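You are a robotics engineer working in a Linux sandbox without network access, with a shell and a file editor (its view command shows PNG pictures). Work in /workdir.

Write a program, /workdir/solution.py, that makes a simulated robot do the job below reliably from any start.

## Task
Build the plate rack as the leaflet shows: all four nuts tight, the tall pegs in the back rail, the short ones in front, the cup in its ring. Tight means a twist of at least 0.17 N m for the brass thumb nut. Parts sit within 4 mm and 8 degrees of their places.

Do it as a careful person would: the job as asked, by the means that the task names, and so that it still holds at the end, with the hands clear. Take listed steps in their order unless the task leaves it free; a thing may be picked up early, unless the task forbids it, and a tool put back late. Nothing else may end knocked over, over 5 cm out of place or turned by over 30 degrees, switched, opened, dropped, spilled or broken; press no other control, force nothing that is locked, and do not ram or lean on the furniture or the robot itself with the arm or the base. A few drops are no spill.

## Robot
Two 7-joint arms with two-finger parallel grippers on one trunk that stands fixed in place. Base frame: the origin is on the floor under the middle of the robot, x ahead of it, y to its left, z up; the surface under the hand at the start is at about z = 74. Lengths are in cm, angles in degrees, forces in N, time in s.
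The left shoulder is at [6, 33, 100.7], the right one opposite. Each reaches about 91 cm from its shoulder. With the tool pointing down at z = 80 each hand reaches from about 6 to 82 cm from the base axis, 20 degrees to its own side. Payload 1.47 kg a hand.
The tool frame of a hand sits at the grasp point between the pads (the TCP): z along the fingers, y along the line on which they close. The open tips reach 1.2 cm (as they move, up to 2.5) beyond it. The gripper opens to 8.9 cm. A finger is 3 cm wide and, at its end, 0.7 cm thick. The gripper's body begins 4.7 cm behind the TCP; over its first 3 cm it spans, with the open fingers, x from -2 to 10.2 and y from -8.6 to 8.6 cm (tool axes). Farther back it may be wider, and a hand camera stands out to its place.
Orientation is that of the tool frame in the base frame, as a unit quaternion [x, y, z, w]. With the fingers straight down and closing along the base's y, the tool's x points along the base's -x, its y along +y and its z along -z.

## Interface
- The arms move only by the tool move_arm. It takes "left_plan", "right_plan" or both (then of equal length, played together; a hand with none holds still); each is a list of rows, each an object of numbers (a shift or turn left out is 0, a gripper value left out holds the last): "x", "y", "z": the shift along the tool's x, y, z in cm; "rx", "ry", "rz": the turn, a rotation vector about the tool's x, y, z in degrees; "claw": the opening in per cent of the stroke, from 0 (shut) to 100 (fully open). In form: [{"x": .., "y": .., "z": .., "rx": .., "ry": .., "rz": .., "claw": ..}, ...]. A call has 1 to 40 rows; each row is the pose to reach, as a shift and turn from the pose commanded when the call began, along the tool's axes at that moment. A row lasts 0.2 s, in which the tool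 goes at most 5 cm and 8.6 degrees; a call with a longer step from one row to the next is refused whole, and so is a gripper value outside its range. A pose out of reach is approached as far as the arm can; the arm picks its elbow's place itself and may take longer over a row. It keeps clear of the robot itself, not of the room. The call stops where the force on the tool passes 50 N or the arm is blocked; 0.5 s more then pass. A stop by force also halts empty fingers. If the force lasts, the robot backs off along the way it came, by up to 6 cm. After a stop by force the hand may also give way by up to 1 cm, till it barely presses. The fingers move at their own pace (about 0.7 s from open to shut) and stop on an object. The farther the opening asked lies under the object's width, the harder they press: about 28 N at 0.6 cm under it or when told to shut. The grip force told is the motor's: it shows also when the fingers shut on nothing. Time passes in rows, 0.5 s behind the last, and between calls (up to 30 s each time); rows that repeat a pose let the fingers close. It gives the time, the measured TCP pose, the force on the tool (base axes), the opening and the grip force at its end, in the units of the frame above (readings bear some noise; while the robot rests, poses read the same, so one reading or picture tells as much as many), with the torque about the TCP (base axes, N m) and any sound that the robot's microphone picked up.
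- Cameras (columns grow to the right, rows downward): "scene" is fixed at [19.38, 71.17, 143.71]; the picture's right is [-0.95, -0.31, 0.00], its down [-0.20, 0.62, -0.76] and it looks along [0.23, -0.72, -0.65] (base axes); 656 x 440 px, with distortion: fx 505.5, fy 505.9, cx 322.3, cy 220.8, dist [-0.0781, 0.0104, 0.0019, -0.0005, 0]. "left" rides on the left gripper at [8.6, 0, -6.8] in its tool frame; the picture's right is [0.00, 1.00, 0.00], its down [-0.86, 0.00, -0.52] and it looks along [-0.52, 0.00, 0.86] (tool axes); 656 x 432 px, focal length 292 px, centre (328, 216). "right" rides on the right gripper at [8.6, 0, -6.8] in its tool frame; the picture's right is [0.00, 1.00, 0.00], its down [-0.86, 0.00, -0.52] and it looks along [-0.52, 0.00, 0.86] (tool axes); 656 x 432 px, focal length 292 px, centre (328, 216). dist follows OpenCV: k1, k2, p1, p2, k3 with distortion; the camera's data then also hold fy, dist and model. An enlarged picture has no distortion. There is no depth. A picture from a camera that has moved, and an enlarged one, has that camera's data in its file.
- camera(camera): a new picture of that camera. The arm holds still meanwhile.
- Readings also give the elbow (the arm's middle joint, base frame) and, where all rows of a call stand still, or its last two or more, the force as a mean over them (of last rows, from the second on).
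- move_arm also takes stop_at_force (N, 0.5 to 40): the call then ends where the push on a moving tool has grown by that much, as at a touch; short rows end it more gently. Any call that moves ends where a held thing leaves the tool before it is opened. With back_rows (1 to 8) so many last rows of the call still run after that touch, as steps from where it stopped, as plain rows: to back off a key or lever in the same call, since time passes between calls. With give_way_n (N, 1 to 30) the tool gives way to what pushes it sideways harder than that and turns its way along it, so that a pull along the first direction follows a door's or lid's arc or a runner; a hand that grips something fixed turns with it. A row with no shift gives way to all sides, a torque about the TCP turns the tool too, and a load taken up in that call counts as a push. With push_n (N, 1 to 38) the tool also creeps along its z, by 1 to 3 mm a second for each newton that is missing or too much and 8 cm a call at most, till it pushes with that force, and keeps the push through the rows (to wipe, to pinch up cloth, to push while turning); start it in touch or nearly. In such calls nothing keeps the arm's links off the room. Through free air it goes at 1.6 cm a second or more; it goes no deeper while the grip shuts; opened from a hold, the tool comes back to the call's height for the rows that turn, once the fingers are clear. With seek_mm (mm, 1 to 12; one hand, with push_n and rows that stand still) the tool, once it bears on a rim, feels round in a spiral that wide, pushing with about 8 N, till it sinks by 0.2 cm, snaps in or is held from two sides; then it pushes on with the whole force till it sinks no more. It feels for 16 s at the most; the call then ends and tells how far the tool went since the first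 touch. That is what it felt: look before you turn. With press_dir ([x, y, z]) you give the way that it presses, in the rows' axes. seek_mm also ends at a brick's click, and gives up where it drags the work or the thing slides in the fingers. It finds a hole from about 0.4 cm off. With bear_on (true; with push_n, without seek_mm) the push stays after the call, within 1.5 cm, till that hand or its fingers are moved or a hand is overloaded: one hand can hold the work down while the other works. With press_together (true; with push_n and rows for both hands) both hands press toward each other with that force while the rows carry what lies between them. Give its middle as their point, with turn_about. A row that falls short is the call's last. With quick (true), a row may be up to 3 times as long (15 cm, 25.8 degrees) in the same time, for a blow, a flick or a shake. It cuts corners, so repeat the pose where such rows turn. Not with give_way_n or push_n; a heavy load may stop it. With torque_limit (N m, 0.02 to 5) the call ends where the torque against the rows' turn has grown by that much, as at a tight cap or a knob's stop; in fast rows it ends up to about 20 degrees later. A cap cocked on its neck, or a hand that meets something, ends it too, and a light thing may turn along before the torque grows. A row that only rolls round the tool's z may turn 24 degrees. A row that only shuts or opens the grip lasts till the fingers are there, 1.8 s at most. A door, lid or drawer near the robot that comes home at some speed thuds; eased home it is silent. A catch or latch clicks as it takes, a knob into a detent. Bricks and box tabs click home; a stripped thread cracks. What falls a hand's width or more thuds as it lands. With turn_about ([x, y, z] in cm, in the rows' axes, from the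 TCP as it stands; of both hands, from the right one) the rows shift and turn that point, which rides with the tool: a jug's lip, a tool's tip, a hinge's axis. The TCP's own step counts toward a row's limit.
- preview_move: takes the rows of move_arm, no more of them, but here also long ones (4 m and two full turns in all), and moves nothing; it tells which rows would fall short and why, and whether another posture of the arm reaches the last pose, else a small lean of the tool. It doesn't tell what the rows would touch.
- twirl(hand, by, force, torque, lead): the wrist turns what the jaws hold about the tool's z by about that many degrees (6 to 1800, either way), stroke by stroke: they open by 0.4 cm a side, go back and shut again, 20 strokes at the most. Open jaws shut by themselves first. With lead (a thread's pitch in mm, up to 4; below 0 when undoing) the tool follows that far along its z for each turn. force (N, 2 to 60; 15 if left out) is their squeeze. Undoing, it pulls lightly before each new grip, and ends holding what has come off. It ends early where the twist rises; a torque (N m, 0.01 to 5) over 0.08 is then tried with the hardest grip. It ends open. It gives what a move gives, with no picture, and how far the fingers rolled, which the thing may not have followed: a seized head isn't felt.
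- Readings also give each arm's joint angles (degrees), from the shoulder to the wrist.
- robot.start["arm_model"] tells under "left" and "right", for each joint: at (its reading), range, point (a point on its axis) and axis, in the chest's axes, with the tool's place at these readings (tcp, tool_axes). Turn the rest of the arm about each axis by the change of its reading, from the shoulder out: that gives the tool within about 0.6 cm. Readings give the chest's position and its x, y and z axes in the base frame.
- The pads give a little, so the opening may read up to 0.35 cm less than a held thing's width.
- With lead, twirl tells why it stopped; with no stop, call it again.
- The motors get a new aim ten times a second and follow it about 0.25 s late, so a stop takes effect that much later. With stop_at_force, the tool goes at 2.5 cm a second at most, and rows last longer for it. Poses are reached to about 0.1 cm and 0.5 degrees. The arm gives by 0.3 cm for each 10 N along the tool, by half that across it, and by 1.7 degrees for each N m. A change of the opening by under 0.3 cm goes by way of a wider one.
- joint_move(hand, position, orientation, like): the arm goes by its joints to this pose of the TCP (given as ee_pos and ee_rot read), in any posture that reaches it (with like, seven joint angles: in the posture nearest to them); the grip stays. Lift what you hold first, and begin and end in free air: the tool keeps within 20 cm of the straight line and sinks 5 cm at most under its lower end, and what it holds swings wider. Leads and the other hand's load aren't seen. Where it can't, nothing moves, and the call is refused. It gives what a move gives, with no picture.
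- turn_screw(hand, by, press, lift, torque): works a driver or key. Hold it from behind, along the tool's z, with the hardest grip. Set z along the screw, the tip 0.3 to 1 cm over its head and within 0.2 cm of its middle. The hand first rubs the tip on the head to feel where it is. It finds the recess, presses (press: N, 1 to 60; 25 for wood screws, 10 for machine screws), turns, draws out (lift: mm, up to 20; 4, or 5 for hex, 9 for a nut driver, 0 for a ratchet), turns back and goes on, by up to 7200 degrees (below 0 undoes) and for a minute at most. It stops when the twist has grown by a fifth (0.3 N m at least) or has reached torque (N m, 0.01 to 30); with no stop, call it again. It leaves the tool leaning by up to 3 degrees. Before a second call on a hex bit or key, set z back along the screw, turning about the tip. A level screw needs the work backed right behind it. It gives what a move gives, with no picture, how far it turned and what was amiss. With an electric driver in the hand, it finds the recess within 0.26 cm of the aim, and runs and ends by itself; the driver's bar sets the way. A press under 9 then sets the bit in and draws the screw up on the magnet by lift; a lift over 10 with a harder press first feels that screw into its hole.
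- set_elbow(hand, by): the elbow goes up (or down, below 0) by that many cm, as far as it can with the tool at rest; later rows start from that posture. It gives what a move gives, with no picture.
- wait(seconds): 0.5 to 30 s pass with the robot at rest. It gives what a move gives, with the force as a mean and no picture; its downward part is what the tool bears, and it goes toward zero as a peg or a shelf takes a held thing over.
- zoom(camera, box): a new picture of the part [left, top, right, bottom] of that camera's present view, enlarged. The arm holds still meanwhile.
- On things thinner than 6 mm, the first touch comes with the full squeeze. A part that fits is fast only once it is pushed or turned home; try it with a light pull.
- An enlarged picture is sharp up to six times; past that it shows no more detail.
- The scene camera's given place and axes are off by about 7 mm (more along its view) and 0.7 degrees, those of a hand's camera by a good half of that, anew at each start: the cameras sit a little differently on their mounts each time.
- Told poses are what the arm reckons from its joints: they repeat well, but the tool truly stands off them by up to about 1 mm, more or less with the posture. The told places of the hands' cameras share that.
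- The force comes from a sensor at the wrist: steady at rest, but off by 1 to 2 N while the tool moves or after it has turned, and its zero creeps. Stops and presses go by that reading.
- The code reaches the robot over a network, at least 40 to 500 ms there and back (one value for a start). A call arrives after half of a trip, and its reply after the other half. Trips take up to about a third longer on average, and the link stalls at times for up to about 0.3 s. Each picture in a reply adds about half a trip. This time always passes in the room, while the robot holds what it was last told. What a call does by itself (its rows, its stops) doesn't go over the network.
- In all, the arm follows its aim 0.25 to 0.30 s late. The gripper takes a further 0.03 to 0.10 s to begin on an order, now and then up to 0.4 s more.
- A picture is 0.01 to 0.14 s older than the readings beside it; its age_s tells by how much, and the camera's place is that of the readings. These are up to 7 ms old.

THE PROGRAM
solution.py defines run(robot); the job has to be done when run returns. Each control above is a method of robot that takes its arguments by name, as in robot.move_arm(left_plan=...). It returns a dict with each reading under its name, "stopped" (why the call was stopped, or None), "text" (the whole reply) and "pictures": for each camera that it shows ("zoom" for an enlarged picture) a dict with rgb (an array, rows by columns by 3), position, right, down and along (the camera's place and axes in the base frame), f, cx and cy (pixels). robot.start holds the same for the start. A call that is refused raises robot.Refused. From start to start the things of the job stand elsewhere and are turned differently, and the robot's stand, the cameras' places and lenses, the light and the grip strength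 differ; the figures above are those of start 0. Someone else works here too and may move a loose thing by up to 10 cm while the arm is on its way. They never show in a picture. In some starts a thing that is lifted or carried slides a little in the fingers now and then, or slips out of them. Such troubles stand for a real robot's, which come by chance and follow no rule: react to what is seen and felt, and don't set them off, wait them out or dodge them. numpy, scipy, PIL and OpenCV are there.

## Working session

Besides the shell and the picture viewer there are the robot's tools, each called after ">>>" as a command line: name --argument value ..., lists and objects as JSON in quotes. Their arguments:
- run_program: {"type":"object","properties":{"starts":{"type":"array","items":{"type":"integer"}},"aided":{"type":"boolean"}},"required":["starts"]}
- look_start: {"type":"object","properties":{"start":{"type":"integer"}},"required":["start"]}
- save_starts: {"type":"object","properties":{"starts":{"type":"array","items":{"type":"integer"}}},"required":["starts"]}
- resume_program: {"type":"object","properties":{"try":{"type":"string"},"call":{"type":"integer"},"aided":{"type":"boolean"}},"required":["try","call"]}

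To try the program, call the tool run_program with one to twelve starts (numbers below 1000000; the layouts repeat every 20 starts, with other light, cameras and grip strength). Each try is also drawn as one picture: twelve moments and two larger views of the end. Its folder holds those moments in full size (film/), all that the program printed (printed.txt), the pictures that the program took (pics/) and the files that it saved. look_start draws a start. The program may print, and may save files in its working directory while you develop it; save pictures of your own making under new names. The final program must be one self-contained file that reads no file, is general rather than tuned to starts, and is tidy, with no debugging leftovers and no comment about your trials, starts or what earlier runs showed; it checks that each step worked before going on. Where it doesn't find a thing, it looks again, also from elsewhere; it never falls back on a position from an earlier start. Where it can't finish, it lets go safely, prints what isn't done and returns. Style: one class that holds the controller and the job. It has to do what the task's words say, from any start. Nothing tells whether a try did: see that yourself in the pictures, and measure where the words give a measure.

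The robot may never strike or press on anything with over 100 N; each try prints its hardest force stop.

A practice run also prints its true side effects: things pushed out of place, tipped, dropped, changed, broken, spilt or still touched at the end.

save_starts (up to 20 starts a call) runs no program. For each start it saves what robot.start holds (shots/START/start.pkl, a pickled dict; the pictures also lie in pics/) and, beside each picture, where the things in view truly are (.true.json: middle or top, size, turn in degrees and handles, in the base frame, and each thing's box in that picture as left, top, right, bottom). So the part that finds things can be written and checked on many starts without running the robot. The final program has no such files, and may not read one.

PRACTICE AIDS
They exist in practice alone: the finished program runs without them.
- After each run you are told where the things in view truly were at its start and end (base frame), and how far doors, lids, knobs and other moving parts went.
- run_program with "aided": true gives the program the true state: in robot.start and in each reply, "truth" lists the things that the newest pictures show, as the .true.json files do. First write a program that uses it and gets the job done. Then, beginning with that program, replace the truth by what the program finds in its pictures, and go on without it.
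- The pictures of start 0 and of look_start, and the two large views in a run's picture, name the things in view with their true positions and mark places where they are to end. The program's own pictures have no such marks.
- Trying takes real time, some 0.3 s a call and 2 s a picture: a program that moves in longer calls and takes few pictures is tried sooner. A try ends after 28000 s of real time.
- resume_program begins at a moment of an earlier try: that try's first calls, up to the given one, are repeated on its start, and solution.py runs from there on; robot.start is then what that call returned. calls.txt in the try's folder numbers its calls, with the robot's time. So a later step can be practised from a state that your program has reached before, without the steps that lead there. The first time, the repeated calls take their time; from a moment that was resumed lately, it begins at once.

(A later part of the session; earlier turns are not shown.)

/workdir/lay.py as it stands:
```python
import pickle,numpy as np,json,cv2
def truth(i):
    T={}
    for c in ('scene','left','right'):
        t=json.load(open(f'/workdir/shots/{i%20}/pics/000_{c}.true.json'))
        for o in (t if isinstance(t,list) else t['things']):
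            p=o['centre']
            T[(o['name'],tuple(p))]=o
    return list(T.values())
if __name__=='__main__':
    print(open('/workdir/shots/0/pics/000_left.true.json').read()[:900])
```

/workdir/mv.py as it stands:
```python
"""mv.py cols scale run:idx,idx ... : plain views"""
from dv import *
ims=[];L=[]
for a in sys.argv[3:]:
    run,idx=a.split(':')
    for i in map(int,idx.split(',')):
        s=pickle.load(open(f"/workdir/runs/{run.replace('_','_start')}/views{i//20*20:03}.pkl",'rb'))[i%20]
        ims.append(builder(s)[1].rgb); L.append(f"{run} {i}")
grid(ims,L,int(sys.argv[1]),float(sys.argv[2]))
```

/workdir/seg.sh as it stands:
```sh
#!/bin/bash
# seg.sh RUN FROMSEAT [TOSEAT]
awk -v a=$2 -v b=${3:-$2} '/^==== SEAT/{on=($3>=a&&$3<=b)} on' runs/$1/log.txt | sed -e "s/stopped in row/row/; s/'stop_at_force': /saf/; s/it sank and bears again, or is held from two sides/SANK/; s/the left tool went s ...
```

>>> run_program --starts '[115,117,120,121,122,123,124,125,126,127,119,128]'

```text
start 115: the program ran to its end; ended at 1340 s after 671 calls; force stops 0; side effects: none; picture: runs/021_start115/film.png
truly, at the start (base frame, cm): blue drip board middle [57.8, 17.1, 76.8], turned -90.0 degrees; notched bearer middle [56.6, 41.7, 75.0], turned -98.0 degrees; peg rail middle [37.3, 18.7, 75.0], turned -88.0 degrees; notched bearer middle [57.0, 50.9, 75.0], turned 98.0 degrees; peg rail middle [46.4, 14.2, 75.0], turned -93.0 degrees; short peg middle [74.2, -9.9, 77.9], turned -100.0 degrees; short peg middle [70.6, -9.2, 77.9], turned -100.0 degrees; short peg middle [67.1, -8.6, 77.9], turned -100.0 degrees; short peg middle [63.5, -8.0, 77.9], turned -100.0 degrees; short peg middle [60.0, -7.3, 77.9], turned -100.0 degrees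; tall peg middle [73.2, -15.4, 80.1], turned -100.0 degrees; tall peg middle [69.6, -14.7, 80.1], turned -100.0 degrees; tall peg middle [66.1, -14.1, 80.1], turned -100.0 degrees; tall peg middle [62.5, -13.5, 80.1], turned -100.0 degrees; tall peg middle [59.0, -12.8, 80.1], turned -100.0 degrees; cutlery cup middle [42.8, 39.0, 78.5], turned -140.0 degrees
truly, at the end (base frame, cm): blue drip board middle [57.5, 17.2, 76.8], turned -90.0 degrees; notched bearer middle [57.5, 10.0, 76.2], turned -90.0 degrees; peg rail middle [61.7, 21.2, 77.4], turned -90.0 degrees; notched bearer middle [57.4, 32.3, 76.2], turned 90.0 degrees; peg rail middle [53.3, 21.2, 77.4], turned -90.0 degrees; short peg middle [53.3, 14.4, 80.3], turned -15.0 degrees; short peg middle [53.3, 17.8, 80.3], turned -75.0 degrees; short peg middle [53.3, 21.2, 80.3], turned 180.0 degrees; short peg middle [53.3, 24.6, 80.3], turned -165.0 degrees; short peg middle [53.2, 28.0, 80.3], turned -180.0 degrees; tall peg middle [61.7, 14.4, 82.5], turned -58.0 degrees; tall peg middle [61.7, 17.8, 82.5], turned 165.0 degrees; tall peg middle [61.7, 21.2, 82.5], turned -180.0 degrees; tall peg middle [61.6, 24.6, 82.5], turned -180.0 degrees; tall peg middle [61.6, 28.0, 82.5], turned -180.0 degrees; cutlery cup middle [57.5, 3.6, 79.7], turned 131.0 degrees
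The rack is built.

start 117: the program ran to its end; ended at 1107 s after 616 calls; force stops 0; side effects: none; picture: runs/021_start117/film.png
truly, at the start (base frame, cm): blue drip board middle [47.4, 21.8, 76.8], turned -92.0 degrees; notched bearer middle [48.7, 43.2, 75.0], turned -95.0 degrees; peg rail middle [28.9, 19.9, 75.0], turned -92.0 degrees; notched bearer middle [47.5, 53.9, 75.0], turned -92.0 degrees; peg rail middle [33.3, 18.1, 75.0], turned -90.0 degrees; short peg middle [53.3, -10.8, 77.9], turned -107.0 degrees; short peg middle [49.8, -9.7, 77.9], turned -107.0 degrees; short peg middle [46.4, -8.6, 77.9], turned -107.0 degrees; short peg middle [43.0, -7.5, 77.9], turned -107.0 degrees; short peg middle [39.5, -6.4, 77.9], turned -107.0 degrees; tall peg middle [51.6, -16.1, 80.1], turned -107.0 degrees; tall peg middle [48.1, -15.0, 80.1], turned -107.0 degrees; tall peg middle [44.7, -13.9, 80.1], turned -107.0 degrees; tall peg middle [41.3, -12.9, 80.1], turned -107.0 degrees; tall peg middle [37.8, -11.8, 80.1], turned -107.0 degrees; cutlery cup middle [33.0, 51.5, 78.5], turned -108.0 degrees
truly, at the end (base frame, cm): blue drip board middle [47.1, 21.8, 76.8], turned -93.0 degrees; notched bearer middle [46.8, 14.6, 76.2], turned -92.0 degrees; peg rail middle [51.5, 25.7, 77.4], turned -93.0 degrees; notched bearer middle [47.9, 37.0, 76.2], turned -93.0 degrees; peg rail middle [43.1, 26.1, 77.4], turned -93.0 degrees; short peg middle [42.8, 19.3, 80.3], turned -138.0 degrees; short peg middle [43.0, 22.7, 80.3], turned 177.0 degrees; short peg middle [43.1, 26.1, 80.3], turned 177.0 degrees; short peg middle [43.3, 29.5, 80.3], turned 177.0 degrees; short peg middle [43.4, 32.9, 80.3], turned 179.0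 degrees; tall peg middle [51.2, 18.9, 82.5], turned -149.0 degrees; tall peg middle [51.3, 22.2, 82.5], turned 177.0 degrees; tall peg middle [51.5, 25.6, 82.5], turned 177.0 degrees; tall peg middle [51.7, 29.1, 82.5], turned 177.0 degrees; tall peg middle [51.8, 32.5, 82.5], turned 177.0 degrees; cutlery cup middle [46.4, 8.3, 79.7], turned 159.0 degrees
The rack is built.

start 120: the program ran to its end; ended at 1156 s after 648 calls; force stops 0; side effects: none; picture: runs/021_start120/film.png
truly, at the start (base frame, cm): blue drip board middle [52.7, 5.8, 76.8], turned -91.0 degrees; notched bearer middle [48.7, 28.8, 75.0], turned -96.0 degrees; peg rail middle [30.4, 6.2, 75.0], turned -87.0 degrees; notched bearer middle [55.9, 35.2, 75.0], turned -91.0 degrees; peg rail middle [36.8, 6.2, 75.0], turned -83.0 degrees; short peg middle [59.7, -24.4, 77.9], turned -83.0 degrees; short peg middle [56.1, -24.8, 77.9], turned -83.0 degrees; short peg middle [52.6, -25.3, 77.9], turned -83.0 degrees; short peg middle [49.0, -25.7, 77.9], turned -83.0 degrees; short peg middle [45.4, -26.1, 77.9], turned -83.0 degrees; tall peg middle [60.4, -29.9, 80.1], turned -83.0 degrees; tall peg middle [56.8, -30.4, 80.1], turned -83.0 degrees; tall peg middle [53.2, -30.8, 80.1], turned -83.0 degrees; tall peg middle [49.7, -31.2, 80.1], turned -83.0 degrees; tall peg middle [46.1, -31.7, 80.1], turned -83.0 degrees; cutlery cup middle [34.3, 32.9, 78.5], turned -77.0 degrees
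truly, at the end (base frame, cm): blue drip board middle [52.6, 5.7, 76.8], turned -91.0 degrees; notched bearer middle [52.5, -1.5, 76.2], turned -91.0 degrees; peg rail middle [56.9, 9.7, 77.4], turned -91.0 degrees; notched bearer middle [52.8, 20.9, 76.2], turned -91.0 degrees; peg rail middle [48.5, 9.9, 77.4], turned -91.0 degrees; short peg middle [48.4, 3.1, 80.3], turned -1.0 degrees; short peg middle [48.5, 6.5, 80.3], turned -1.0 degrees; short peg middle [48.5, 9.9, 80.3], turned -1.0 degrees; short peg middle [48.6, 13.3, 80.3], turned -1.0 degrees; short peg middle [48.6, 16.7, 80.3], turned -1.0 degrees; tall peg middle [56.8, 2.9, 82.5], turned -14.0 degrees; tall peg middle [56.8, 6.3, 82.5], turned -1.0 degrees; tall peg middle [56.9, 9.7, 82.5], turned -1.0 degrees; tall peg middle [56.9, 13.1, 82.5], turned -1.0 degrees; tall peg middle [57.0, 16.5, 82.5], turned -106.0 degrees; cutlery cup middle [52.4, -7.8, 79.7], turned -48.0 degrees
Trying again: the fingers did not get hold of the rail.
The rack is built.

start 121: the program ran to its end; ended at 1186 s after 640 calls; force stops 0; side effects: none; picture: runs/021_start121/film.png
truly, at the start (base frame, cm): blue drip board middle [47.3, 24.9, 76.8], turned -91.0 degrees; notched bearer middle [33.6, 54.4, 75.0], turned -60.0 degrees; peg rail middle [27.2, 23.2, 75.0], turned -82.0 degrees; notched bearer middle [59.1, 53.7, 75.0], turned -96.0 degrees; peg rail middle [36.2, 35.4, 75.0], turned -89.0 degrees; short peg middle [59.7, -6.0, 77.9], turned -104.0 degrees; short peg middle [56.2, -5.1, 77.9], turned -104.0 degrees; short peg middle [52.7, -4.2, 77.9], turned -104.0 degrees; short peg middle [49.2, -3.4, 77.9], turned -104.0 degrees; short peg middle [45.7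, -2.5, 77.9], turned -104.0 degrees; tall peg middle [58.3, -11.4, 80.1], turned -104.0 degrees; tall peg middle [54.8, -10.5, 80.1], turned -104.0 degrees; tall peg middle [51.3, -9.7, 80.1], turned -104.0 degrees; tall peg middle [47.8, -8.8, 80.1], turned -104.0 degrees; tall peg middle [44.3, -7.9, 80.1], turned -104.0 degrees; cutlery cup middle [28.4, 41.8, 78.5], turned 104.0 degrees
truly, at the end (base frame, cm): blue drip board middle [47.2, 24.9, 76.8], turned -91.0 degrees; notched bearer middle [47.0, 17.7, 76.2], turned -91.0 degrees; peg rail middle [51.5, 28.8, 77.4], turned -91.0 degrees; notched bearer middle [47.5, 40.1, 76.2], turned -91.0 degrees; peg rail middle [43.0, 29.0, 77.4], turned -91.0 degrees; short peg middle [42.9, 22.2, 80.3], turned -124.0 degrees; short peg middle [43.0, 25.6, 80.3], turned -166.0 degrees; short peg middle [43.0, 29.0, 80.3], turned -180.0 degrees; short peg middle [43.1, 32.4, 80.3], turned -179.0 degrees; short peg middle [43.2, 35.8, 80.3], turned -179.0 degrees; tall peg middle [51.3, 22.0, 82.5], turned -136.0 degrees; tall peg middle [51.3, 25.4, 82.5], turned 178.0 degrees; tall peg middle [51.4, 28.8, 82.5], turned 178.0 degrees; tall peg middle [51.5, 32.2, 82.5], turned 179.0 degrees; tall peg middle [51.6, 35.6, 82.5], turned 160.0 degrees; cutlery cup middle [46.9, 11.3, 79.7], turned 13.0 degrees
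Trying again: the fingers did not get hold of the bearer.
The rack is built.

start 122: the program ran to its end; ended at 1127 s after 593 calls; force stops 0; side effects: none; picture: runs/021_start122/film.png
truly, at the start (base frame, cm): blue drip board middle [60.6, 23.2, 76.8], turned -86.0 degrees; notched bearer middle [59.8, 51.2, 75.0], turned -79.0 degrees; peg rail middle [42.7, 24.4, 75.0], turned -83.0 degrees; notched bearer middle [43.5, 57.5, 75.0], turned -63.0 degrees; peg rail middle [48.3, 23.1, 75.0], turned -90.0 degrees; short peg middle [75.2, -2.7, 77.9], turned -90.0 degrees; short peg middle [71.6, -2.7, 77.9], turned -90.0 degrees; short peg middle [68.0, -2.7, 77.9], turned -90.0 degrees; short peg middle [64.4, -2.7, 77.9], turned -90.0 degrees; short peg middle [60.8, -2.7, 77.9], turned -90.0 degrees; tall peg middle [75.2, -8.3, 80.1], turned -90.0 degrees; tall peg middle [71.6, -8.3, 80.1], turned -90.0 degrees; tall peg middle [68.0, -8.3, 80.1], turned -90.0 degrees; tall peg middle [64.4, -8.3, 80.1], turned -90.0 degrees; tall peg middle [60.8, -8.3, 80.1], turned -90.0 degrees; cutlery cup middle [46.5, 46.3, 78.5], turned -103.0 degrees
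truly, at the end (base frame, cm): blue drip board middle [60.0, 23.2, 76.8], turned -86.0 degrees; notched bearer middle [59.0, 38.4, 76.2], turned -86.0 degrees; peg rail middle [64.0, 27.5, 77.4], turned -86.0 degrees; notched bearer middle [60.5, 16.0, 76.2], turned -86.0 degrees; peg rail middle [55.5, 26.9, 77.4], turned -86.0 degrees; short peg middle [56.0, 20.1, 80.3], turned -131.0 degrees; short peg middle [55.8, 23.5, 80.3], turned -176.0 degrees; short peg middle [55.5, 26.9, 80.3], turned -161.0 degrees; short peg middle [55.3, 30.3, 80.3], turned -161.0 degrees; short peg middle [55.1, 33.6, 80.3], turned -176.0 degrees; tall peg middle [64.4, 20.7, 82.5], turned -131.0 degrees; tall peg middle [64.2, 24.1, 82.5], turned -162.0 degrees; tall peg middle [64.0, 27.5, 82.5], turned -161.0 degrees; tall peg middle [63.7, 30.9, 82.5], turned -176.0 degrees; tall peg middle [63.5, 34.3, 82.5], turned 175.0 degrees; cutlery cup middle [61.0, 9.7, 79.7], turned 171.0 degrees
The rack is built.

start 123: the program ran to its end; ended at 1074 s after 593 calls; force stops 0; side effects: none; picture: runs/021_start123/film.png
truly, at the start (base frame, cm): blue drip board middle [44.8, 16.4, 76.8], turned -90.0 degrees; notched bearer middle [43.8, 40.2, 75.0], turned 102.0 degrees; peg rail middle [26.3, 26.6, 75.0], turned -87.0 degrees; notched bearer middle [49.2, 48.5, 75.0], turned 77.0 degrees; peg rail middle [32.6, 17.4, 75.0], turned -88.0 degrees; short peg middle [55.0, -10.1, 77.9], turned -109.0 degrees; short peg middle [51.6, -8.9, 77.9], turned -109.0 degrees; short peg middle [48.2, -7.7, 77.9], turned -109.0 degrees; short peg middle [44.8, -6.6, 77.9], turned -109.0 degrees; short peg middle [41.4, -5.4, 77.9], turned -109.0 degrees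; tall peg middle [53.2, -15.4, 80.1], turned -109.0 degrees; tall peg middle [49.8, -14.2, 80.1], turned -109.0 degrees; tall peg middle [46.4, -13.0, 80.1], turned -109.0 degrees; tall peg middle [43.0, -11.9, 80.1], turned -109.0 degrees; tall peg middle [39.6, -10.7, 80.1], turned -109.0 degrees; cutlery cup middle [33.2, 50.8, 78.5], turned -104.0 degrees
truly, at the end (base frame, cm): blue drip board middle [44.6, 16.4, 76.8], turned -90.0 degrees; notched bearer middle [44.5, 9.2, 76.2], turned 90.0 degrees; peg rail middle [48.8, 20.3, 77.4], turned -90.0 degrees; notched bearer middle [44.6, 31.6, 76.2], turned 90.0 degrees; peg rail middle [40.4, 20.4, 77.4], turned -90.0 degrees; short peg middle [40.3, 13.6, 80.3], turned -134.0 degrees; short peg middle [40.3, 17.0, 80.3], turned -180.0 degrees; short peg middle [40.4, 20.4, 80.3], turned -178.0 degrees; short peg middle [40.4, 23.8, 80.3], turned 180.0 degrees; short peg middle [40.4, 27.2, 80.3], turned 180.0 degrees; tall peg middle [48.8, 13.6, 82.5], turned -150.0 degrees; tall peg middle [48.8, 16.9, 82.5], turned -180.0 degrees; tall peg middle [48.8, 20.3, 82.5], turned -180.0 degrees; tall peg middle [48.8, 23.7, 82.5], turned 179.0 degrees; tall peg middle [48.8, 27.1, 82.5], turned 180.0 degrees; cutlery cup middle [44.6, 2.9, 79.7], turned 166.0 degrees
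Trying again: the fingers did not get hold of the bearer.
The rack is built.

start 124: the program ran to its end; ended at 1174 s after 662 calls; force stops 0; side effects: none; picture: runs/021_start124/film.png
truly, at the start (base frame, cm): blue drip board middle [50.0, 8.9, 76.8], turned -93.0 degrees; notched bearer middle [48.7, 31.5, 75.0], turned -86.0 degrees; peg rail middle [32.3, 13.4, 75.0], turned -97.0 degrees; notched bearer middle [49.4, 41.8, 75.0], turned -84.0 degrees; peg rail middle [38.1, 10.7, 75.0], turned -91.0 degrees; short peg middle [57.8, -21.6, 77.9], turned -119.0 degrees; short peg middle [54.6, -19.9, 77.9], turned -119.0 degrees; short peg middle [51.5, -18.2, 77.9], turned -119.0 degrees; short peg middle [48.3, -16.4, 77.9], turned -119.0 degrees; short peg middle [45.2, -14.7, 77.9], turned -119.0 degrees; tall peg middle [55.1, -26.5, 80.1], turned -119.0 degrees; tall peg middle [52.0, -24.8, 80.1], turned -119.0 degrees; tall peg middle [48.8, -23.1, 80.1], turned -119.0 degrees; tall peg middle [45.6, -21.4, 80.1], turned -119.0 degrees; tall peg middle [42.5, -19.6, 80.1], turned -119.0 degrees; cutlery cup middle [35.9, 39.8, 78.5], turned -112.0 degrees
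truly, at the end (base frame, cm): blue drip board middle [49.9, 8.9, 76.8], turned -93.0 degrees; notched bearer middle [49.5, 1.7, 76.2], turned -93.0 degrees; peg rail middle [54.4, 12.7, 77.4], turned -93.0 degrees; notched bearer middle [50.8, 24.1, 76.2], turned -93.0 degrees; peg rail middle [45.9, 13.1, 77.4], turned -93.0 degrees; short peg middle [45.5, 6.3, 80.3], turned -3.0 degrees; short peg middle [45.7, 9.7, 80.3], turned -3.0 degrees; short peg middle [45.9, 13.1, 80.3], turned 177.0 degrees; short peg middle [46.1, 16.5, 80.3], turned 177.0 degrees; short peg middle [46.3, 19.9, 80.3], turned -178.0 degrees; tall peg middle [54.0, 6.0, 82.5], turned -18.0 degrees; tall peg middle [54.2, 9.4, 82.5], turned 177.0 degrees; tall peg middle [54.3, 12.7, 82.5], turned 177.0 degrees; tall peg middle [54.6, 16.1, 82.5], turned 177.0 degrees; tall peg middle [54.7, 19.5, 82.5], turned 177.0 degrees; cutlery cup middle [49.2, -4.6, 79.7], turned -130.0 degrees
The rack is built.

start 125: the program ran to its end; ended at 1108 s after 643 calls; force stops 0; side effects: none; picture: runs/021_start125/film.png
truly, at the start (base frame, cm): blue drip board middle [46.4, 15.5, 76.8], turned -95.0 degrees; notched bearer middle [48.1, 37.4, 75.0], turned -90.0 degrees; peg rail middle [26.5, 13.5, 75.0], turned -83.0 degrees; notched bearer middle [53.8, 45.6, 75.0], turned -89.0 degrees; peg rail middle [33.3, 13.1, 75.0], turned -90.0 degrees; short peg middle [51.6, -11.6, 77.9], turned -101.0 degrees; short peg middle [48.1, -10.9, 77.9], turned -101.0 degrees; short peg middle [44.5, -10.2, 77.9], turned -101.0 degrees; short peg middle [41.0, -9.5, 77.9], turned -101.0 degrees; short peg middle [37.5, -8.8, 77.9], turned -101.0 degrees; tall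 peg middle [50.5, -17.1, 80.1], turned -101.0 degrees; tall peg middle [47.0, -16.4, 80.1], turned -101.0 degrees; tall peg middle [43.5, -15.7, 80.1], turned -101.0 degrees; tall peg middle [39.9, -15.0, 80.1], turned -101.0 degrees; tall peg middle [36.4, -14.3, 80.1], turned -101.0 degrees; cutlery cup middle [30.4, 41.6, 78.5], turned -119.0 degrees
truly, at the end (base frame, cm): blue drip board middle [46.3, 15.5, 76.8], turned -96.0 degrees; notched bearer middle [45.6, 8.4, 76.2], turned -96.0 degrees; peg rail middle [50.9, 19.0, 77.4], turned -96.0 degrees; notched bearer middle [47.8, 30.7, 76.2], turned -96.0 degrees; peg rail middle [42.5, 19.9, 77.4], turned -96.0 degrees; short peg middle [41.9, 13.1, 80.3], turned -96.0 degrees; short peg middle [42.2, 16.5, 80.3], turned -179.0 degrees; short peg middle [42.5, 19.9, 80.3], turned 174.0 degrees; short peg middle [42.8, 23.3, 80.3], turned 174.0 degrees; short peg middle [43.2, 26.6, 80.3], turned 175.0 degrees; tall peg middle [50.2, 12.3, 82.5], turned -156.0 degrees; tall peg middle [50.5, 15.7, 82.5], turned 174.0 degrees; tall peg middle [50.8, 19.0, 82.5], turned 174.0 degrees; tall peg middle [51.2, 22.4, 82.5], turned 174.0 degrees; tall peg middle [51.5, 25.8, 82.5], turned -175.0 degrees; cutlery cup middle [45.0, 2.1, 79.7], turned -140.0 degrees
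Trying again: the fingers did not get hold of the rail.
The rack is built.

start 126: the program ran to its end; ended at 1512 s after 681 calls; force stops 0; side effects: none; picture: runs/021_start126/film.png
truly, at the start (base frame, cm): blue drip board middle [51.4, 6.6, 76.8], turned -91.0 degrees; notched bearer middle [48.5, 27.7, 75.0], turned -92.0 degrees; peg rail middle [30.2, 16.4, 75.0], turned -91.0 degrees; notched bearer middle [56.0, 37.8, 75.0], turned 101.0 degrees; peg rail middle [38.3, 9.8, 75.0], turned -99.0 degrees; short peg middle [56.0, -17.6, 77.9], turned -74.0 degrees; short peg middle [52.5, -18.6, 77.9], turned -74.0 degrees; short peg middle [49.1, -19.6, 77.9], turned -74.0 degrees; short peg middle [45.6, -20.6, 77.9], turned -74.0 degrees; short peg middle [42.1, -21.5, 77.9], turned -74.0 degrees; tall peg middle [57.5, -23.0, 80.1], turned -74.0 degrees; tall peg middle [54.0, -24.0, 80.1], turned -74.0 degrees; tall peg middle [50.6, -25.0, 80.1], turned -74.0 degrees; tall peg middle [47.1, -25.9, 80.1], turned -74.0 degrees; tall peg middle [43.6, -26.9, 80.1], turned -74.0 degrees; cutlery cup middle [39.2, 36.6, 78.5], turned -98.0 degrees
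truly, at the end (base frame, cm): blue drip board middle [51.1, 6.7, 76.8], turned -90.0 degrees; notched bearer middle [51.1, -0.5, 76.2], turned -90.0 degrees; peg rail middle [55.3, 10.7, 77.4], turned -90.0 degrees; notched bearer middle [51.1, 21.9, 76.2], turned 90.0 degrees; peg rail middle [46.9, 10.7, 77.4], turned -90.0 degrees; short peg middle [46.9, 3.9, 80.3], turned 0.0 degrees; short peg middle [46.9, 7.3, 80.3], turned 0.0 degrees; short peg middle [46.9, 10.7, 80.3], turned 0.0 degrees; short peg middle [46.9, 14.1, 80.3], turned 13.0 degrees; short peg middle [46.9, 17.5, 80.3], turned 1.0 degrees; tall peg middle [55.3, 3.9, 82.5], turned 0.0 degrees; tall peg middle [55.3, 7.3, 82.5], turned 1.0 degrees; tall peg middle [55.3, 10.6, 82.5], turned -30.0 degrees; tall peg middle [55.3, 14.0, 82.5], turned -105.0 degrees; tall peg middle [55.3, 17.5, 82.5], turned -105.0 degrees; cutlery cup middle [51.0, -6.9, 79.7], turned 172.0 degrees
Trying again: the nut slipped out of the fingers.
Trying again: the nut had to be turned upright first.
Trying again: the nut had to be turned upright first.
The rack is built.

start 127: the program ran to its end; ended at 1485 s after 727 calls; force stops 0; side effects: none; picture: runs/021_start127/film.png
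truly, at the start (base frame, cm): blue drip board middle [47.9, 7.4, 76.8], turned -89.0 degrees; notched bearer middle [60.1, 37.0, 75.0], turned 113.0 degrees; peg rail middle [27.8, 9.4, 75.0], turned -88.0 degrees; notched bearer middle [43.3, 35.1, 75.0], turned -18.0 degrees; peg rail middle [35.0, 10.9, 75.0], turned -88.0 degrees; short peg middle [50.5, -18.1, 77.9], turned -96.0 degrees; short peg middle [46.9, -17.7, 77.9], turned -96.0 degrees; short peg middle [43.4, -17.3, 77.9], turned -96.0 degrees; short peg middle [39.8, -16.9, 77.9], turned -96.0 degrees; short peg middle [36.2, -16.5, 77.9], turned -96.0 degrees; tall peg middle [49.9, -23.6, 80.1], turned -96.0 degrees; tall peg middle [46.3, -23.2, 80.1], turned -96.0 degrees; tall peg middle [42.7, -22.8, 80.1], turned -96.0 degrees; tall peg middle [39.2, -22.4, 80.1], turned -96.0 degrees; tall peg middle [35.6, -22.0, 80.1], turned -96.0 degrees; cutlery cup middle [29.6, 31.5, 78.5], turned 63.0 degrees
truly, at the end (base frame, cm): blue drip board middle [47.6, 7.4, 76.8], turned -88.0 degrees; notched bearer middle [47.2, 22.6, 76.2], turned 91.0 degrees; peg rail middle [51.7, 11.6, 77.4], turned -88.0 degrees; notched bearer middle [47.8, 0.3, 76.2], turned -89.0 degrees; peg rail middle [43.3, 11.4, 77.4], turned -89.0 degrees; short peg middle [43.5, 4.6, 80.3], turned 2.0 degrees; short peg middle [43.4, 8.0, 80.3], turned 7.0 degrees; short peg middle [43.3, 11.4, 80.3], turned 2.0 degrees; short peg middle [43.3, 14.8, 80.3], turned 1.0 degrees; short peg middle [43.2, 18.2, 80.3], turned 2.0 degrees; tall peg middle [51.9, 4.8, 82.5], turned 1.0 degrees; tall peg middle [51.8, 8.2, 82.5], turned 1.0 degrees; tall peg middle [51.7, 11.6, 82.5], turned -179.0 degrees; tall peg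 middle [51.6, 15.0, 82.5], turned -179.0 degrees; tall peg middle [51.6, 18.4, 82.5], turned -178.0 degrees; cutlery cup middle [48.0, -6.1, 79.7], turned 79.0 degrees
Trying again: the bearer slipped out of the fingers.
Trying again: the fingers did not get hold of the rail.
The rack is built.

start 119: the program ran to its end; ended at 1334 s after 628 calls; force stops 0; side effects: none; picture: runs/021_start119/film.png
truly, at the start (base frame, cm): blue drip board middle [46.5, 5.8, 76.8], turned -90.0 degrees; notched bearer middle [41.3, 27.5, 75.0], turned 94.0 degrees; peg rail middle [25.8, 9.4, 75.0], turned -94.0 degrees; notched bearer middle [47.4, 35.4, 75.0], turned -91.0 degrees; peg rail middle [31.1, 13.6, 75.0], turned -90.0 degrees; short peg middle [48.1, -17.4, 77.9], turned -91.0 degrees; short peg middle [44.5, -17.3, 77.9], turned -91.0 degrees; short peg middle [40.9, -17.2, 77.9], turned -91.0 degrees; short peg middle [37.3, -17.2, 77.9], turned -91.0 degrees; short peg middle [33.7, -17.1, 77.9], turned -91.0 degrees; tall peg middle [48.0, -23.0, 80.1], turned -91.0 degrees; tall peg middle [44.4, -22.9, 80.1], turned -91.0 degrees; tall peg middle [40.8, -22.8, 80.1], turned -91.0 degrees; tall peg middle [37.2, -22.8, 80.1], turned -91.0 degrees; tall peg middle [33.6, -22.7, 80.1], turned -91.0 degrees; cutlery cup middle [30.9, 36.0, 78.5], turned -159.0 degrees
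truly, at the end (base frame, cm): blue drip board middle [46.4, 6.1, 76.8], turned -90.0 degrees; notched bearer middle [46.3, -1.1, 76.2], turned 90.0 degrees; peg rail middle [50.6, 10.1, 77.4], turned -91.0 degrees; notched bearer middle [46.5, 21.3, 76.2], turned -90.0 degrees; peg rail middle [42.2, 10.2, 77.4], turned -90.0 degrees; short peg middle [42.2, 3.4, 80.3], turned -136.0 degrees; short peg middle [42.2, 6.8, 80.3], turned 180.0 degrees; short peg middle [42.2, 10.2, 80.3], turned 180.0 degrees; short peg middle [42.3, 13.6, 80.3], turned -179.0 degrees; short peg middle [42.3, 17.0, 80.3], turned 180.0 degrees; tall peg middle [50.5, 3.3, 82.5], turned -135.0 degrees; tall peg middle [50.6, 6.7, 82.5], turned 180.0 degrees; tall peg middle [50.6, 10.1, 82.5], turned 180.0 degrees; tall peg middle [50.6, 13.5, 82.5], turned -176.0 degrees; tall peg middle [50.7, 16.9, 82.5], turned 179.0 degrees; cutlery cup middle [46.3, -7.4, 79.7], turned -160.0 degrees
Trying again: the nut was not where it had been seen.
The rack is built.

start 128: the program ran to its end; ended at 1600 s after 841 calls; force stops 0; side effects: none; picture: runs/021_start128/film.png
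truly, at the start (base frame, cm): blue drip board middle [57.4, 20.4, 76.8], turned -87.0 degrees; notched bearer middle [56.9, 42.8, 75.0], turned -81.0 degrees; peg rail middle [35.7, 21.6, 75.0], turned -88.0 degrees; notched bearer middle [55.7, 50.2, 75.0], turned 93.0 degrees; peg rail middle [43.7, 16.7, 75.0], turned -85.0 degrees; short peg middle [59.1, -6.7, 77.9], turned -67.0 degrees; short peg middle [55.8, -8.1, 77.9], turned -67.0 degrees; short peg middle [52.5, -9.5, 77.9], turned -67.0 degrees; short peg middle [49.2, -10.9, 77.9], turned -67.0 degrees; short peg middle [45.9, -12.4, 77.9], turned -67.0 degrees; tall peg middle [61.3, -11.8, 80.1], turned -67.0 degrees; tall peg middle [58.0, -13.2, 80.1], turned -67.0 degrees; tall peg middle [54.7, -14.7, 80.1], turned -67.0 degrees; tall peg middle [51.4, -16.1, 80.1], turned -67.0 degrees; tall peg middle [48.1, -17.5, 80.1], turned -67.0 degrees; cutlery cup middle [44.6, 43.5, 78.5], turned -97.0 degrees
truly, at the end (base frame, cm): blue drip board middle [51.9, 16.9, 76.8], turned -105.0 degrees; notched bearer middle [55.8, 31.6, 76.2], turned -105.0 degrees; peg rail middle [57.0, 19.8, 77.4], turned -105.0 degrees; notched bearer middle [50.1, 9.9, 76.2], turned 75.0 degrees; peg rail middle [48.9, 21.8, 77.4], turned -105.0 degrees; short peg middle [47.2, 15.2, 80.3], turned -105.0 degrees; short peg middle [48.0, 18.5, 80.3], turned -15.0 degrees; short peg middle [48.9, 21.8, 80.3], turned -15.0 degrees; short peg middle [49.8, 25.1, 80.3], turned -10.0 degrees; short peg middle [50.7, 28.4, 80.3], turned -15.0 degrees; tall peg middle [55.3, 13.2, 82.5], turned -135.0 degrees; tall peg middle [56.2, 16.5, 82.5], turned 0.0 degrees; tall peg middle [57.0, 19.7, 82.5], turned 0.0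 degrees; tall peg middle [57.9, 23.0, 82.5], turned 1.0 degrees; tall peg middle [58.8, 26.3, 82.5], turned -14.0 degrees; cutlery cup middle [48.5, 3.8, 79.7], turned 158.0 degrees
Trying again: the fingers did not get hold of the bearer.
Trying again: the fingers did not get hold of the nut.
Trying again: the nut did not go into its place.
Trying again: the nut did not go into its place.
Trying again: the nut did not go into its place.
Trying again: the nut did not go into its place.
Trying again: the nut did not go into its place.
Trying again: the nut did not go into its place.
The rack is built.
```

```bash
cd /workdir && cp solution.py /tmp/solution_021.py; cp -r src src_021; python3 ev.py 021 | grep -v clean; W=175 ./seg.sh 021_start128 4 7 | grep -E 'SEAT|plan|TROUBLE|strays 2|^gap|^sight|^grip|^frame|turned' | sed -n 1,75p
```

```text
021_start119 
  7: moved s (z74.9 u1.0 0.99)
021_start120 
  3: miss s (z75.0 u1.0 0.98)
021_start121 
  0: miss s (z75.0 u1.0 0.94)
021_start123 
  0: miss s (z75.0 u1.0 0.96)
021_start125 
  3: miss s (z74.9 u1.0 0.98)
021_start126 
  7: slip s (z74.8 u-1.0 0.88) UP s (z75.3 u0.0 0.98) UP s (z74.7 u1.0 0.97)
021_start127 
  1: slip s*3 (z75.1 u1.0 0.96)
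  3: miss s (z75.0 u1.0 0.97)
021_start128 
  0: miss s (z75.0 u1.0 0.94)
  7: miss s (z75.0 u1.0 0.98) nofit*6
==== SEAT 4 call 117
plan nut left 2.73 [38.5 4. 76.86 -0. 8.] [52.51 35.46 81.26 -87.43 8.] 0
sight nut [-0.03 0.1 0. 0. 0. 0.] 0.982 1
grip nut change [-0.02 -0.01 0.04 -0. 0.38 -0.] 0.978 0.804
frame [0. 0.06 -0.02 0. 0. 0.45] 0.955 0.483
gap nut 0.654 [0.02 0.04]
sight nut [0.01 -0.01 0.01 0. 0. 0.] 0.978 0.804
turned 2.04e+03
sight nut [-0.01 -0.04 0.05 0. 0. 0.] 0.893 1
==== SEAT 5 call 188
plan nut left 2.73 [37.61 -5.56 76.86 0. 8.] [53.67 13.06 81.26 -86.98 8.] 0
sight nut [-0.05 -0.03 0. 0. 0. 0.] 0.982 1
grip nut change [-0.02 -0. 0.05 -0. 0.38 0.] 0.978 0.804
frame [-0.04 -0.14 -0.03 0. 0. 0.02] 0.936 0.342
gap nut 0.665 [-0.03 -0.01]
sight nut [0.01 -0.02 0.01 0. -0. 0.] 0.978 0.804
turned 2.04e+03
sight nut [0.01 -0.06 0.04 0. 0. -0.] 0.804 1
==== SEAT 6 call 258
plan nut left 2.61 [37.93 -12.1 76.68 30. 0.] [60.73 35.9 81.08 93.04 0.] 0
sight nut [-0.02 -0.04 0. 0. 0. 0.] 0.857 1
grip nut change [0. -0. 0.03 0. 0.36 -0.] 1 0.804
frame [0.05 0.08 -0.02 0. 0. -0.14] 0.967 0.369
gap nut 0.636 [-0.03 -0.05]
sight nut [-0.02 -0.01 0.01 -0. 0. 0.] 0.978 0.804
turned 2.13e+03
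sight nut [-0.03 -0.06 0.03 0. 0. -0.] 0.946 1
==== SEAT 7 call 348
plan nut left 6.74 [49.65 -23.48 76.86 -75. 8.] [61.97 13.48 81.26 -87.1 8.] 0
sight nut [0.01 0.22 0. 0. 0. 0.] 0.964 1
TROUBLE the fingers did not get hold of the nut
frame [0. -0. 0. 0. 0. -0.] 0 0
strays 2 [([49.67, -23.27, 74.97, 1. , 0.98, 1.])]
plan nut right 7.91 [49.67 -23.27 77.31 44.96 24.] [62.03 13.59 81.47 62.9 20.89] 0
sight nut [0.02 0.01 -0. 0. -0. -0.] 1 1
grip nut change [0.02 0. 0.16 -0. 3.22 0.] 1 0.821
frame [-0.03 -0.1 -0.02 0. 0. -0.1] 0.975 0.575
gap nut 1.04 [0. 0.08]
gap after seek nut 0.981 [-0. 0.05]
grip nut change [0. -0. -0.01 -0. 0.02 0.] 0.978 0.821
frame [0.14 -0.16 -0.03 0. 0. -0.6] 0.981 0.629
gap nut 0.992 [0.01 0.05]
gap after seek nut 0.944 [0.02 0.07]
grip nut change [-0.01 0. -0.01 0. 0.05 0.] 0.978 0.821
frame [0.14 -0.11 -0.03 0. 0. -0.76] 0.984 0.624
gap nut 0.966 [-0.03 0.09]
gap after seek nut 0.948 [-0.01 0.11]
grip nut change [0. 0. -0.01 -0. 0.04 0.] 1 0.821
frame [0.13 -0.19 -0.04 0. 0. -0.65] 0.966 0.633
gap nut 0.974 [-0.01 0.03]
gap after seek nut 0.916 [0.03 0.06]
TROUBLE the nut did not go into its place
grip nut change [-0.02 0. -0. -0. 0.04 0.] 0.957 0.821
frame [0.12 -0.12 -0.04 0. 0. -0.79] 0.969 0.629
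gap nut 0.929 [-0.01 0.06]
gap after seek nut 0.86 [0.02 0.1]
grip nut change [-0.04 0. 0.01 0. 0.05 -0.] 0.957 0.821
frame [0.17 -0.21 -0.04 0. 0. -0.84] 0.961 0.629
gap nut 0.895 [-0.05 0.07]
gap after seek nut 0.845 [-0.09 0.01]
grip nut change [0.03 0. 0.01 -0. 0.06 0.] 0.957 0.821
frame [0.08 -0.11 -0.04 0. 0. -0.59] 0.976 0.617
gap nut 0.895 [-0.07 0.03]
gap after seek nut 0.876 [-0.06 -0.03]
grip nut change [0.02 0. 0.01 0. 0.12 0.] 0.978 0.821
frame [0.11 -0.14 -0.03 0. 0. -0.63] 0.961 0.624
gap nut 0.903 [0.01 0.05]
gap after seek nut 0.844 [-0.07 -0.01]
TROUBLE the nut did not go into its place
grip nut change [0.02 -0. 0.02 0. 0.13 0.] 0.978 0.821
frame [0.09 -0.12 -0.04 0. 0. -0.25] 0.988 0.609
gap nut 0.901 [-0. 0.03]
gap after seek nut 0.864 [-0.02 0.04]
grip nut change [-0.01 -0. 0.01 0. 0.11 -0.] 0.957 0.821
frame [0.15 -0.12 -0.04 0. 0. -0.6] 0.969 0.617
```

```bash
cd /workdir && W=175 ./seg.sh 021_start128 7 | sed -n 3,12p; grep ^mount runs/021_start128/log.txt;  W=200 ./seg.sh 021_start128 7 | grep -m2 -B4 -A5 '^gap nut'; W=175 ./seg.sh 021_start128 7 | grep -E '^gap|^sight|^frame|^grip|turned' | tail -22; W=175 ./seg.sh 021_start128 7 | grep -E ' V[0-9]+' | tr '\n' ' ' | cut -c1-600
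```

```text
#349 t614.4 l mv 29 [49.71 -23.44 83.28] [-75.1 8. 0.2] o3.33/0 J 40 21 58 -17
#350 V56 sight 3.5
sight nut [0.01 0.22 0. 0. 0. 0.] 0.964 1
#351 t615.7 l mv 3 [49.68 -23.28 82.89] [-75. 8.2 0.1] o3.33/0 J 39 21 58 -17
#352 t619.4 l mv 18 {saf7} [49.69 -23.34 78.55] [-75. 7.9 0.1] F [0.2 -0.2 0.9] M [0.08 0.04 -0.01] o3.33/0 J 40 20 54 -16 row 16: FORCE LINE
TROUBLE the fingers did not get hold of the nut
#353 t622.9 l mv 14 [46.75 -14.48 93.9] [-72.2 29.9 0.] o3.33/0 J 13 36 24 -31
#354 t624.2 l mv 2 [46.76 -14.49 93.91] [-72.2 29.9 0.] o8.89/0 J 13 36 24 -31
#355 V57 view_from_above 1
frame [0. -0. 0. 0. 0. -0.] 0 0
mount left [0.48 0.05 -0.4 0.37 -0.29 -0.35] 0.0317 8
mount right [0.01 0.14 0.55 -0.4 0.7 0.05] 0.0192 8
frame [-0.03 -0.1 -0.02 0. 0. -0.1] 0.975 0.575
#380 t691.2 r mv 9 [61.85 13.47 82.62] [62.7 24.2 0.] o2.55/28 J 9 40 35 -9
bring [-0.03 -0.04 0.1] 0
#381 t693.9 r mv 17 {saf6} [61.82 13.51 82.36] [62.7 24.2 0.] F [-0.1 0.1 0.3] M [0.11 0.03 0.03] o2.55/28 J 9 40 34 -9 row 11: FORCE LINE
gap nut 1.04 [0. 0.08]
#382 t700.1 r mv 3 {'push_n': 8, 'seek_mm': 2.5} [61.77 13.43 82.3] [62.7 25.6 0.3] F [-1.4 -0.5 0.9] M [0.01 0.02 0.] o2.55/28 J 8 40 32 -9 row 3: SANK MEAS {'went': [-0.06, -0.07, -0.06]}
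gap after seek nut 0.981 [-0. 0.05]
#383 t701.5 r mv 4 [61.88 13.45 83.43] [62.8 24. -0.1] o2.55/28 J 9 40 36 -10
bring [-0.05 -0.01 -0.01] 0
#384 t703.5 r mv 7 [56.01 15.37 84.7] [62.8 24. -0.1] o2.55/28 J 10 40 32 -2
--
frame [0.14 -0.16 -0.03 0. 0. -0.6] 0.981 0.629
#387 t706.0 r mv 8 [61.55 13.27 82.68] [62.8 24. -0.1] o2.55/28 J 9 39 34 -10
bring [0.01 -0.02 0.05] 0
#388 t707.9 r mv 18 {saf6} [61.57 13.3 82.32] [62.8 24. -0.1] F [-0.4 0.3 0.3] M [-0.03 0. -0.02] o2.55/28 J 10 39 34 -10 row 7: FORCE LINE
gap nut 0.992 [0.01 0.05]
#389 t714.7 r mv 3 {'push_n': 8, 'seek_mm': 2.5} [61.53 13.26 82.27] [62.7 25.3 0.2] F [-0.2 0.5 0.5] M [-0.01 0. 0.] o2.55/28 J 9 38 31 -10 row 3: SANK MEAS {'went': [-0.04, -0.04, -0.05]}
gap after seek nut 0.944 [0.02 0.07]
#390 t716.0 r mv 4 [61.5 13.27 83.5] [62.7 24.3 -0.1] o2.55/28 J 9 39 34 -10
bring [0.05 -0.03 -0.07] 0
#391 t717.9 r mv 6 [55.87 15.17 84.65] [62.8 23.8 0.2] o2.55/28 J 11 39 31 -3
frame [0.18 -0.17 -0.01 0. 0. -0.69] 0.98 0.621
gap nut 0.944 [-0.06 0.04]
gap after seek nut 0.899 [-0.12 -0.03]
grip nut change [0.02 -0. -0. -0. 0.07 0.] 0.848 0.821
frame [0.16 -0.11 -0. 0. 0. -0.5] 0.968 0.609
gap nut 0.892 [-0.02 0.07]
gap after seek nut 0.811 [-0.17 -0.06]
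grip nut change [-0.03 -0. 0.01 -0. 0.09 -0.] 0.848 0.821
frame [0.22 -0.18 -0.01 0. 0. -0.65] 0.969 0.619
gap nut 0.854 [-0.04 0.04]
gap after seek nut 0.84 [-0.03 0.06]
grip nut change [0.01 0. 0. -0. 0.07 -0.] 0.822 0.804
frame [0.17 -0.16 -0. 0. 0. -0.78] 0.976 0.617
gap nut 0.857 [-0.08 0.01]
gap after seek nut 0.812 [-0.1 -0.03]
grip nut change [0. -0. 0.01 0. 0.1 0.] 0.87 0.821
frame [0.17 -0.05 -0.02 0. 0. -0.34] 0.992 0.602
gap nut 0.846 [-0.06 0.02]
gap after seek nut 0.79 [-0.14 -0.09]
sight nut [-0.01 -0.01 0.01 0. 0. -0.] 0.761 0.821
turned 2.21e+03
sight nut [0.28 -0.32 0.06 0. 0. 0.] 0.857 1
#350 V56 sight 3.5 #355 V57 view_from_above 1 #357 V58 view_from_above 3.2 #359 V59 view_from_above 2.6 #364 V60 view_from_above 1 #366 V61 view_from_above 1 #368 V62 view_from_above 1 #370 V63 view_from_above 1 #373 V64 sight 3.2 #378 V65 measure_grip 2.6 #379 V66 over_seat 1 #385 V67 measure_grip 2.6 #386 V68 over_seat 1 #392 V69 measure_grip 2.6 #393 V70 over_seat 1 #399 V71 measure_grip 2.6 #400 V72 over_seat 1 #406 V73 measure_grip 2.6 #407 V74 over_seat 1 #414 V75 measure_grip 2.6 #415 V76 over_seat 1 #422 V77 measure_grip 2.6 #423 V78 over_seat 1 #430 V79 measure_grip 2.6 #431 V80 over_
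```

```bash
cd /workdir && python3 -c "
from lay import truth
for i in (8,19):
  print([(o['name'],o['centre'],o.get('size')) for o in truth(i) if 'peg' not in o['name'] and 'bearer' not in o['name']])
"; W=175 ./seg.sh 021_start119 7 | sed -n 2,18p | cut -c1-120; W=175 ./seg.sh 020_start108 7 | grep -E 'plan|gap|sight|grip|strays 2|saf7'; python3 mv.py 3 .66 021_128:56,57,58,65,66,64
```

```text
[('blue drip board', [57.4, 20.5, 76.8], [35.6, 15.6, 5.5]), ('cutlery cup', [44.6, 43.5, 78.5], [5.6, 5.6, 9.0])]
[('blue drip board', [46.5, 5.8, 76.8], [35.6, 15.6, 5.5]), ('cutlery cup', [30.9, 36.0, 78.5], [5.6, 5.6, 9.0])]
plan nut left 4.37 [39.34 -32.9 77. -75. 16.] [50.39 -1.13 81.4 -90.84 16.] 0
#340 t736.3 l mv 25 [39.73 -33. 83.52] [-74.6 16. 0.1] o3.28/0 J 52 17 47 -7
#341 V51 sight 3.5
sight nut [0.04 0.03 0. 0. 0. 0.] 0.643 1
TROUBLE the nut was not where it had been seen
#342 t740.0 l mv 11 [38.19 -23.41 93.87] [-83.2 30.1 -0.2] o3.28/0 J 28 33 26 -29
#343 t741.8 l mv 2 [38.2 -23.42 93.9] [-83.2 30.1 -0.2] o8.87/0 J 28 33 26 -29
#344 V52 view_from_above 1
frame [0. 0. 0. 0. 0. -0.] 0 0
strays 1 [([39.39, -32.97, 74.8 , 1. , 0.99, 1.]), ([32.14, -41.61, 76.65, 0.02, 0.7 , 1.]), ([39.6 , -14.54, 77.67, -0.
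#345 t750.8 l mv 9 [38.69 -31.25 84.67] [-85.2 29.8 0.1] o8.87/0 J 40 25 22 -24
#346 V53 view_from_above 2.8
#347 t754.5 l mv 11 [33.59 -21.97 89.49] [-40.9 30.1 0.1] o8.87/0 J 74 -11 19 48
#348 t755.8 l set_elbow {'by': 25} [33.59 -21.97 89.49] [-40.9 30.1 0.1] o8.87/0 J 74 -11 19 48
#349 V54 view_from_above 2.7
strays 2 [([39.4 , -32.86, 74.87, 1. , 0.99, 1.])]
plan nut left 4.51 [39.4 -32.86 77.13 -45.02 16.] [50.39 -1.18 81.4 -90.84 14.84] 0
plan nut left 7.13 [49.8 -23.98 76.86 -75. 8.] [61.76 12.65 81.26 -87.74 8.] 0.7
#342 V51 sight 3.5
sight nut [0.02 -0.03 0. 0. 0. 0.] 0.893 1
#344 t668.3 l mv 7 {saf7} [49.93 -23.99 78.55] [-74.9 7.9 -0.1] F [0.1 0.1 0.5] M [0.01 0.02 -0.01] o3.31/0 J 36 29 57 -12 row 5: FORCE LINE
strays 2 [([49.71, -23.3 , 74.95, 1. , 0.99, 1.])]
plan nut right 7.76 [49.71 -23.3 77.29 44.96 24.] [61.79 13.47 81.47 62.26 20.53] 0
#365 V59 sight 3.2
sight nut [0.08 -0.01 0. -0. -0. 0.] 0.964 1
#367 t735.5 r mv 7 {saf7} [49.79 -23.35 77.3] [45.1 24.3 0.1] F [0.1 0.1 -0.2] M [0. 0. 0.] o3.29/0 J -50 50 0 -24
#370 V60 measure_grip 2.6
grip nut change [-0.03 -0.04 0.13 0. 2.92 0.] 1 0.839
gap nut 0.978 [0.1 0.11]
gap after seek nut 0.838 [0.12 0.21]
#379 V62 measure_grip 2.6
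grip nut change [-0.15 0.01 0.02 -0. 0.12 -0.] 0.979 0.857
gap nut 0.855 [0.02 0.05]
gap after seek nut 0.676 [0.08 0.16]
#384 V64 sight 2.2
sight nut [-0.16 0. 0.01 0. -0. 0.] 0.935 0.821
#447 V65 sight 3.3
sight nut [-0.07 0.01 0.03 0. 0. -0.] 0.946 1
```

View /workdir/pics/m.png

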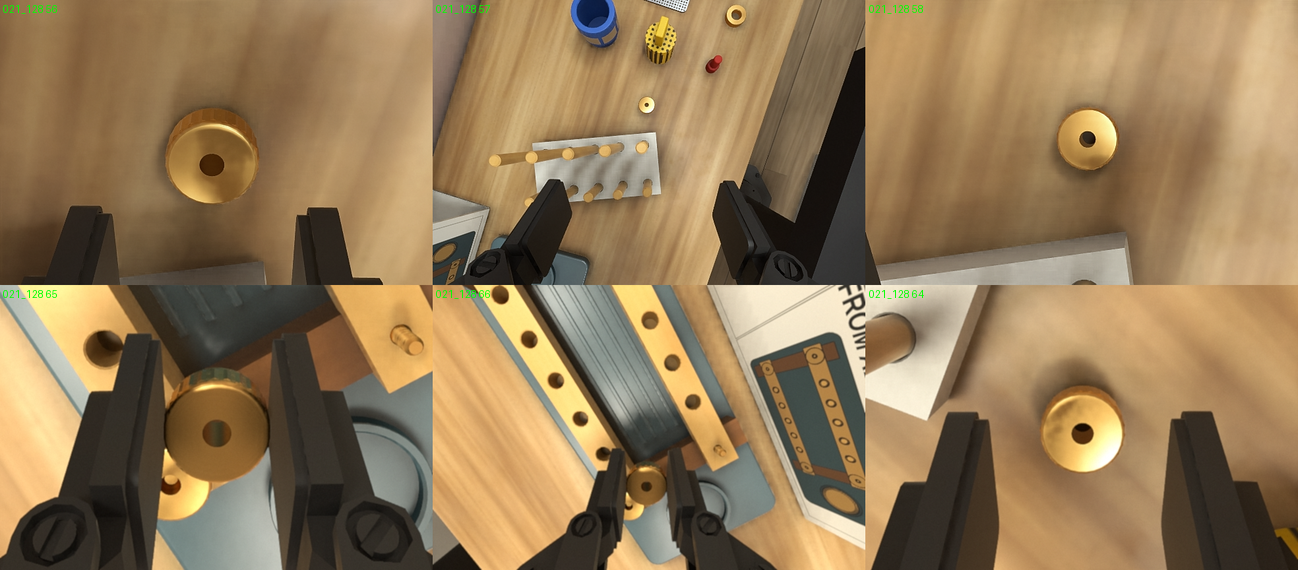

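```bash
cd /workdir && grep ^stock runs/021_start128/log.txt runs/021_start119/log.txt | cut -c1-400; python3 mv.py 2 1 021_128:9,11 021_119:9,11
```

```text
runs/021_start128/log.txt:stock [('bearer', ([56.97, 42.85, 9.01])), ('bearer', ([55.76, 50.28, -177.17])), ('rail', ([43.8 , 16.75, 94.82])), ('rail', ([35.79, 21.66, -88.05])), ('nut', ([37.93, -12.1 , 0.])), ('nut', ([37.61, -5.56, 0.])), ('cup', ([44.67, 43.56, 0.]))]
runs/021_start128/log.txt:stock [('nut', ([38.5, 4. , 0.])), ('nut', ([49.65, -23.48, 0.]))]
runs/021_start128/log.txt:stock []
runs/021_start119/log.txt:stock [('bearer', ([47.47, 35.47, 179.06])), ('bearer', ([41.38, 27.51, -175.95])), ('rail', ([31.08, 13.62, -89.73])), ('rail', ([25.8 , 9.42, -94.32])), ('nut', ([33.4, -8.4, 0.])), ('nut', ([28.52, -18.86, 0.])), ('nut', ([24.34, -7.66, 0.])), ('cup', ([30.9 , 36.01, 0.]))]
runs/021_start119/log.txt:stock [('nut', ([39.34, -32.9 , 0.]))]
runs/021_start119/log.txt:stock []
```

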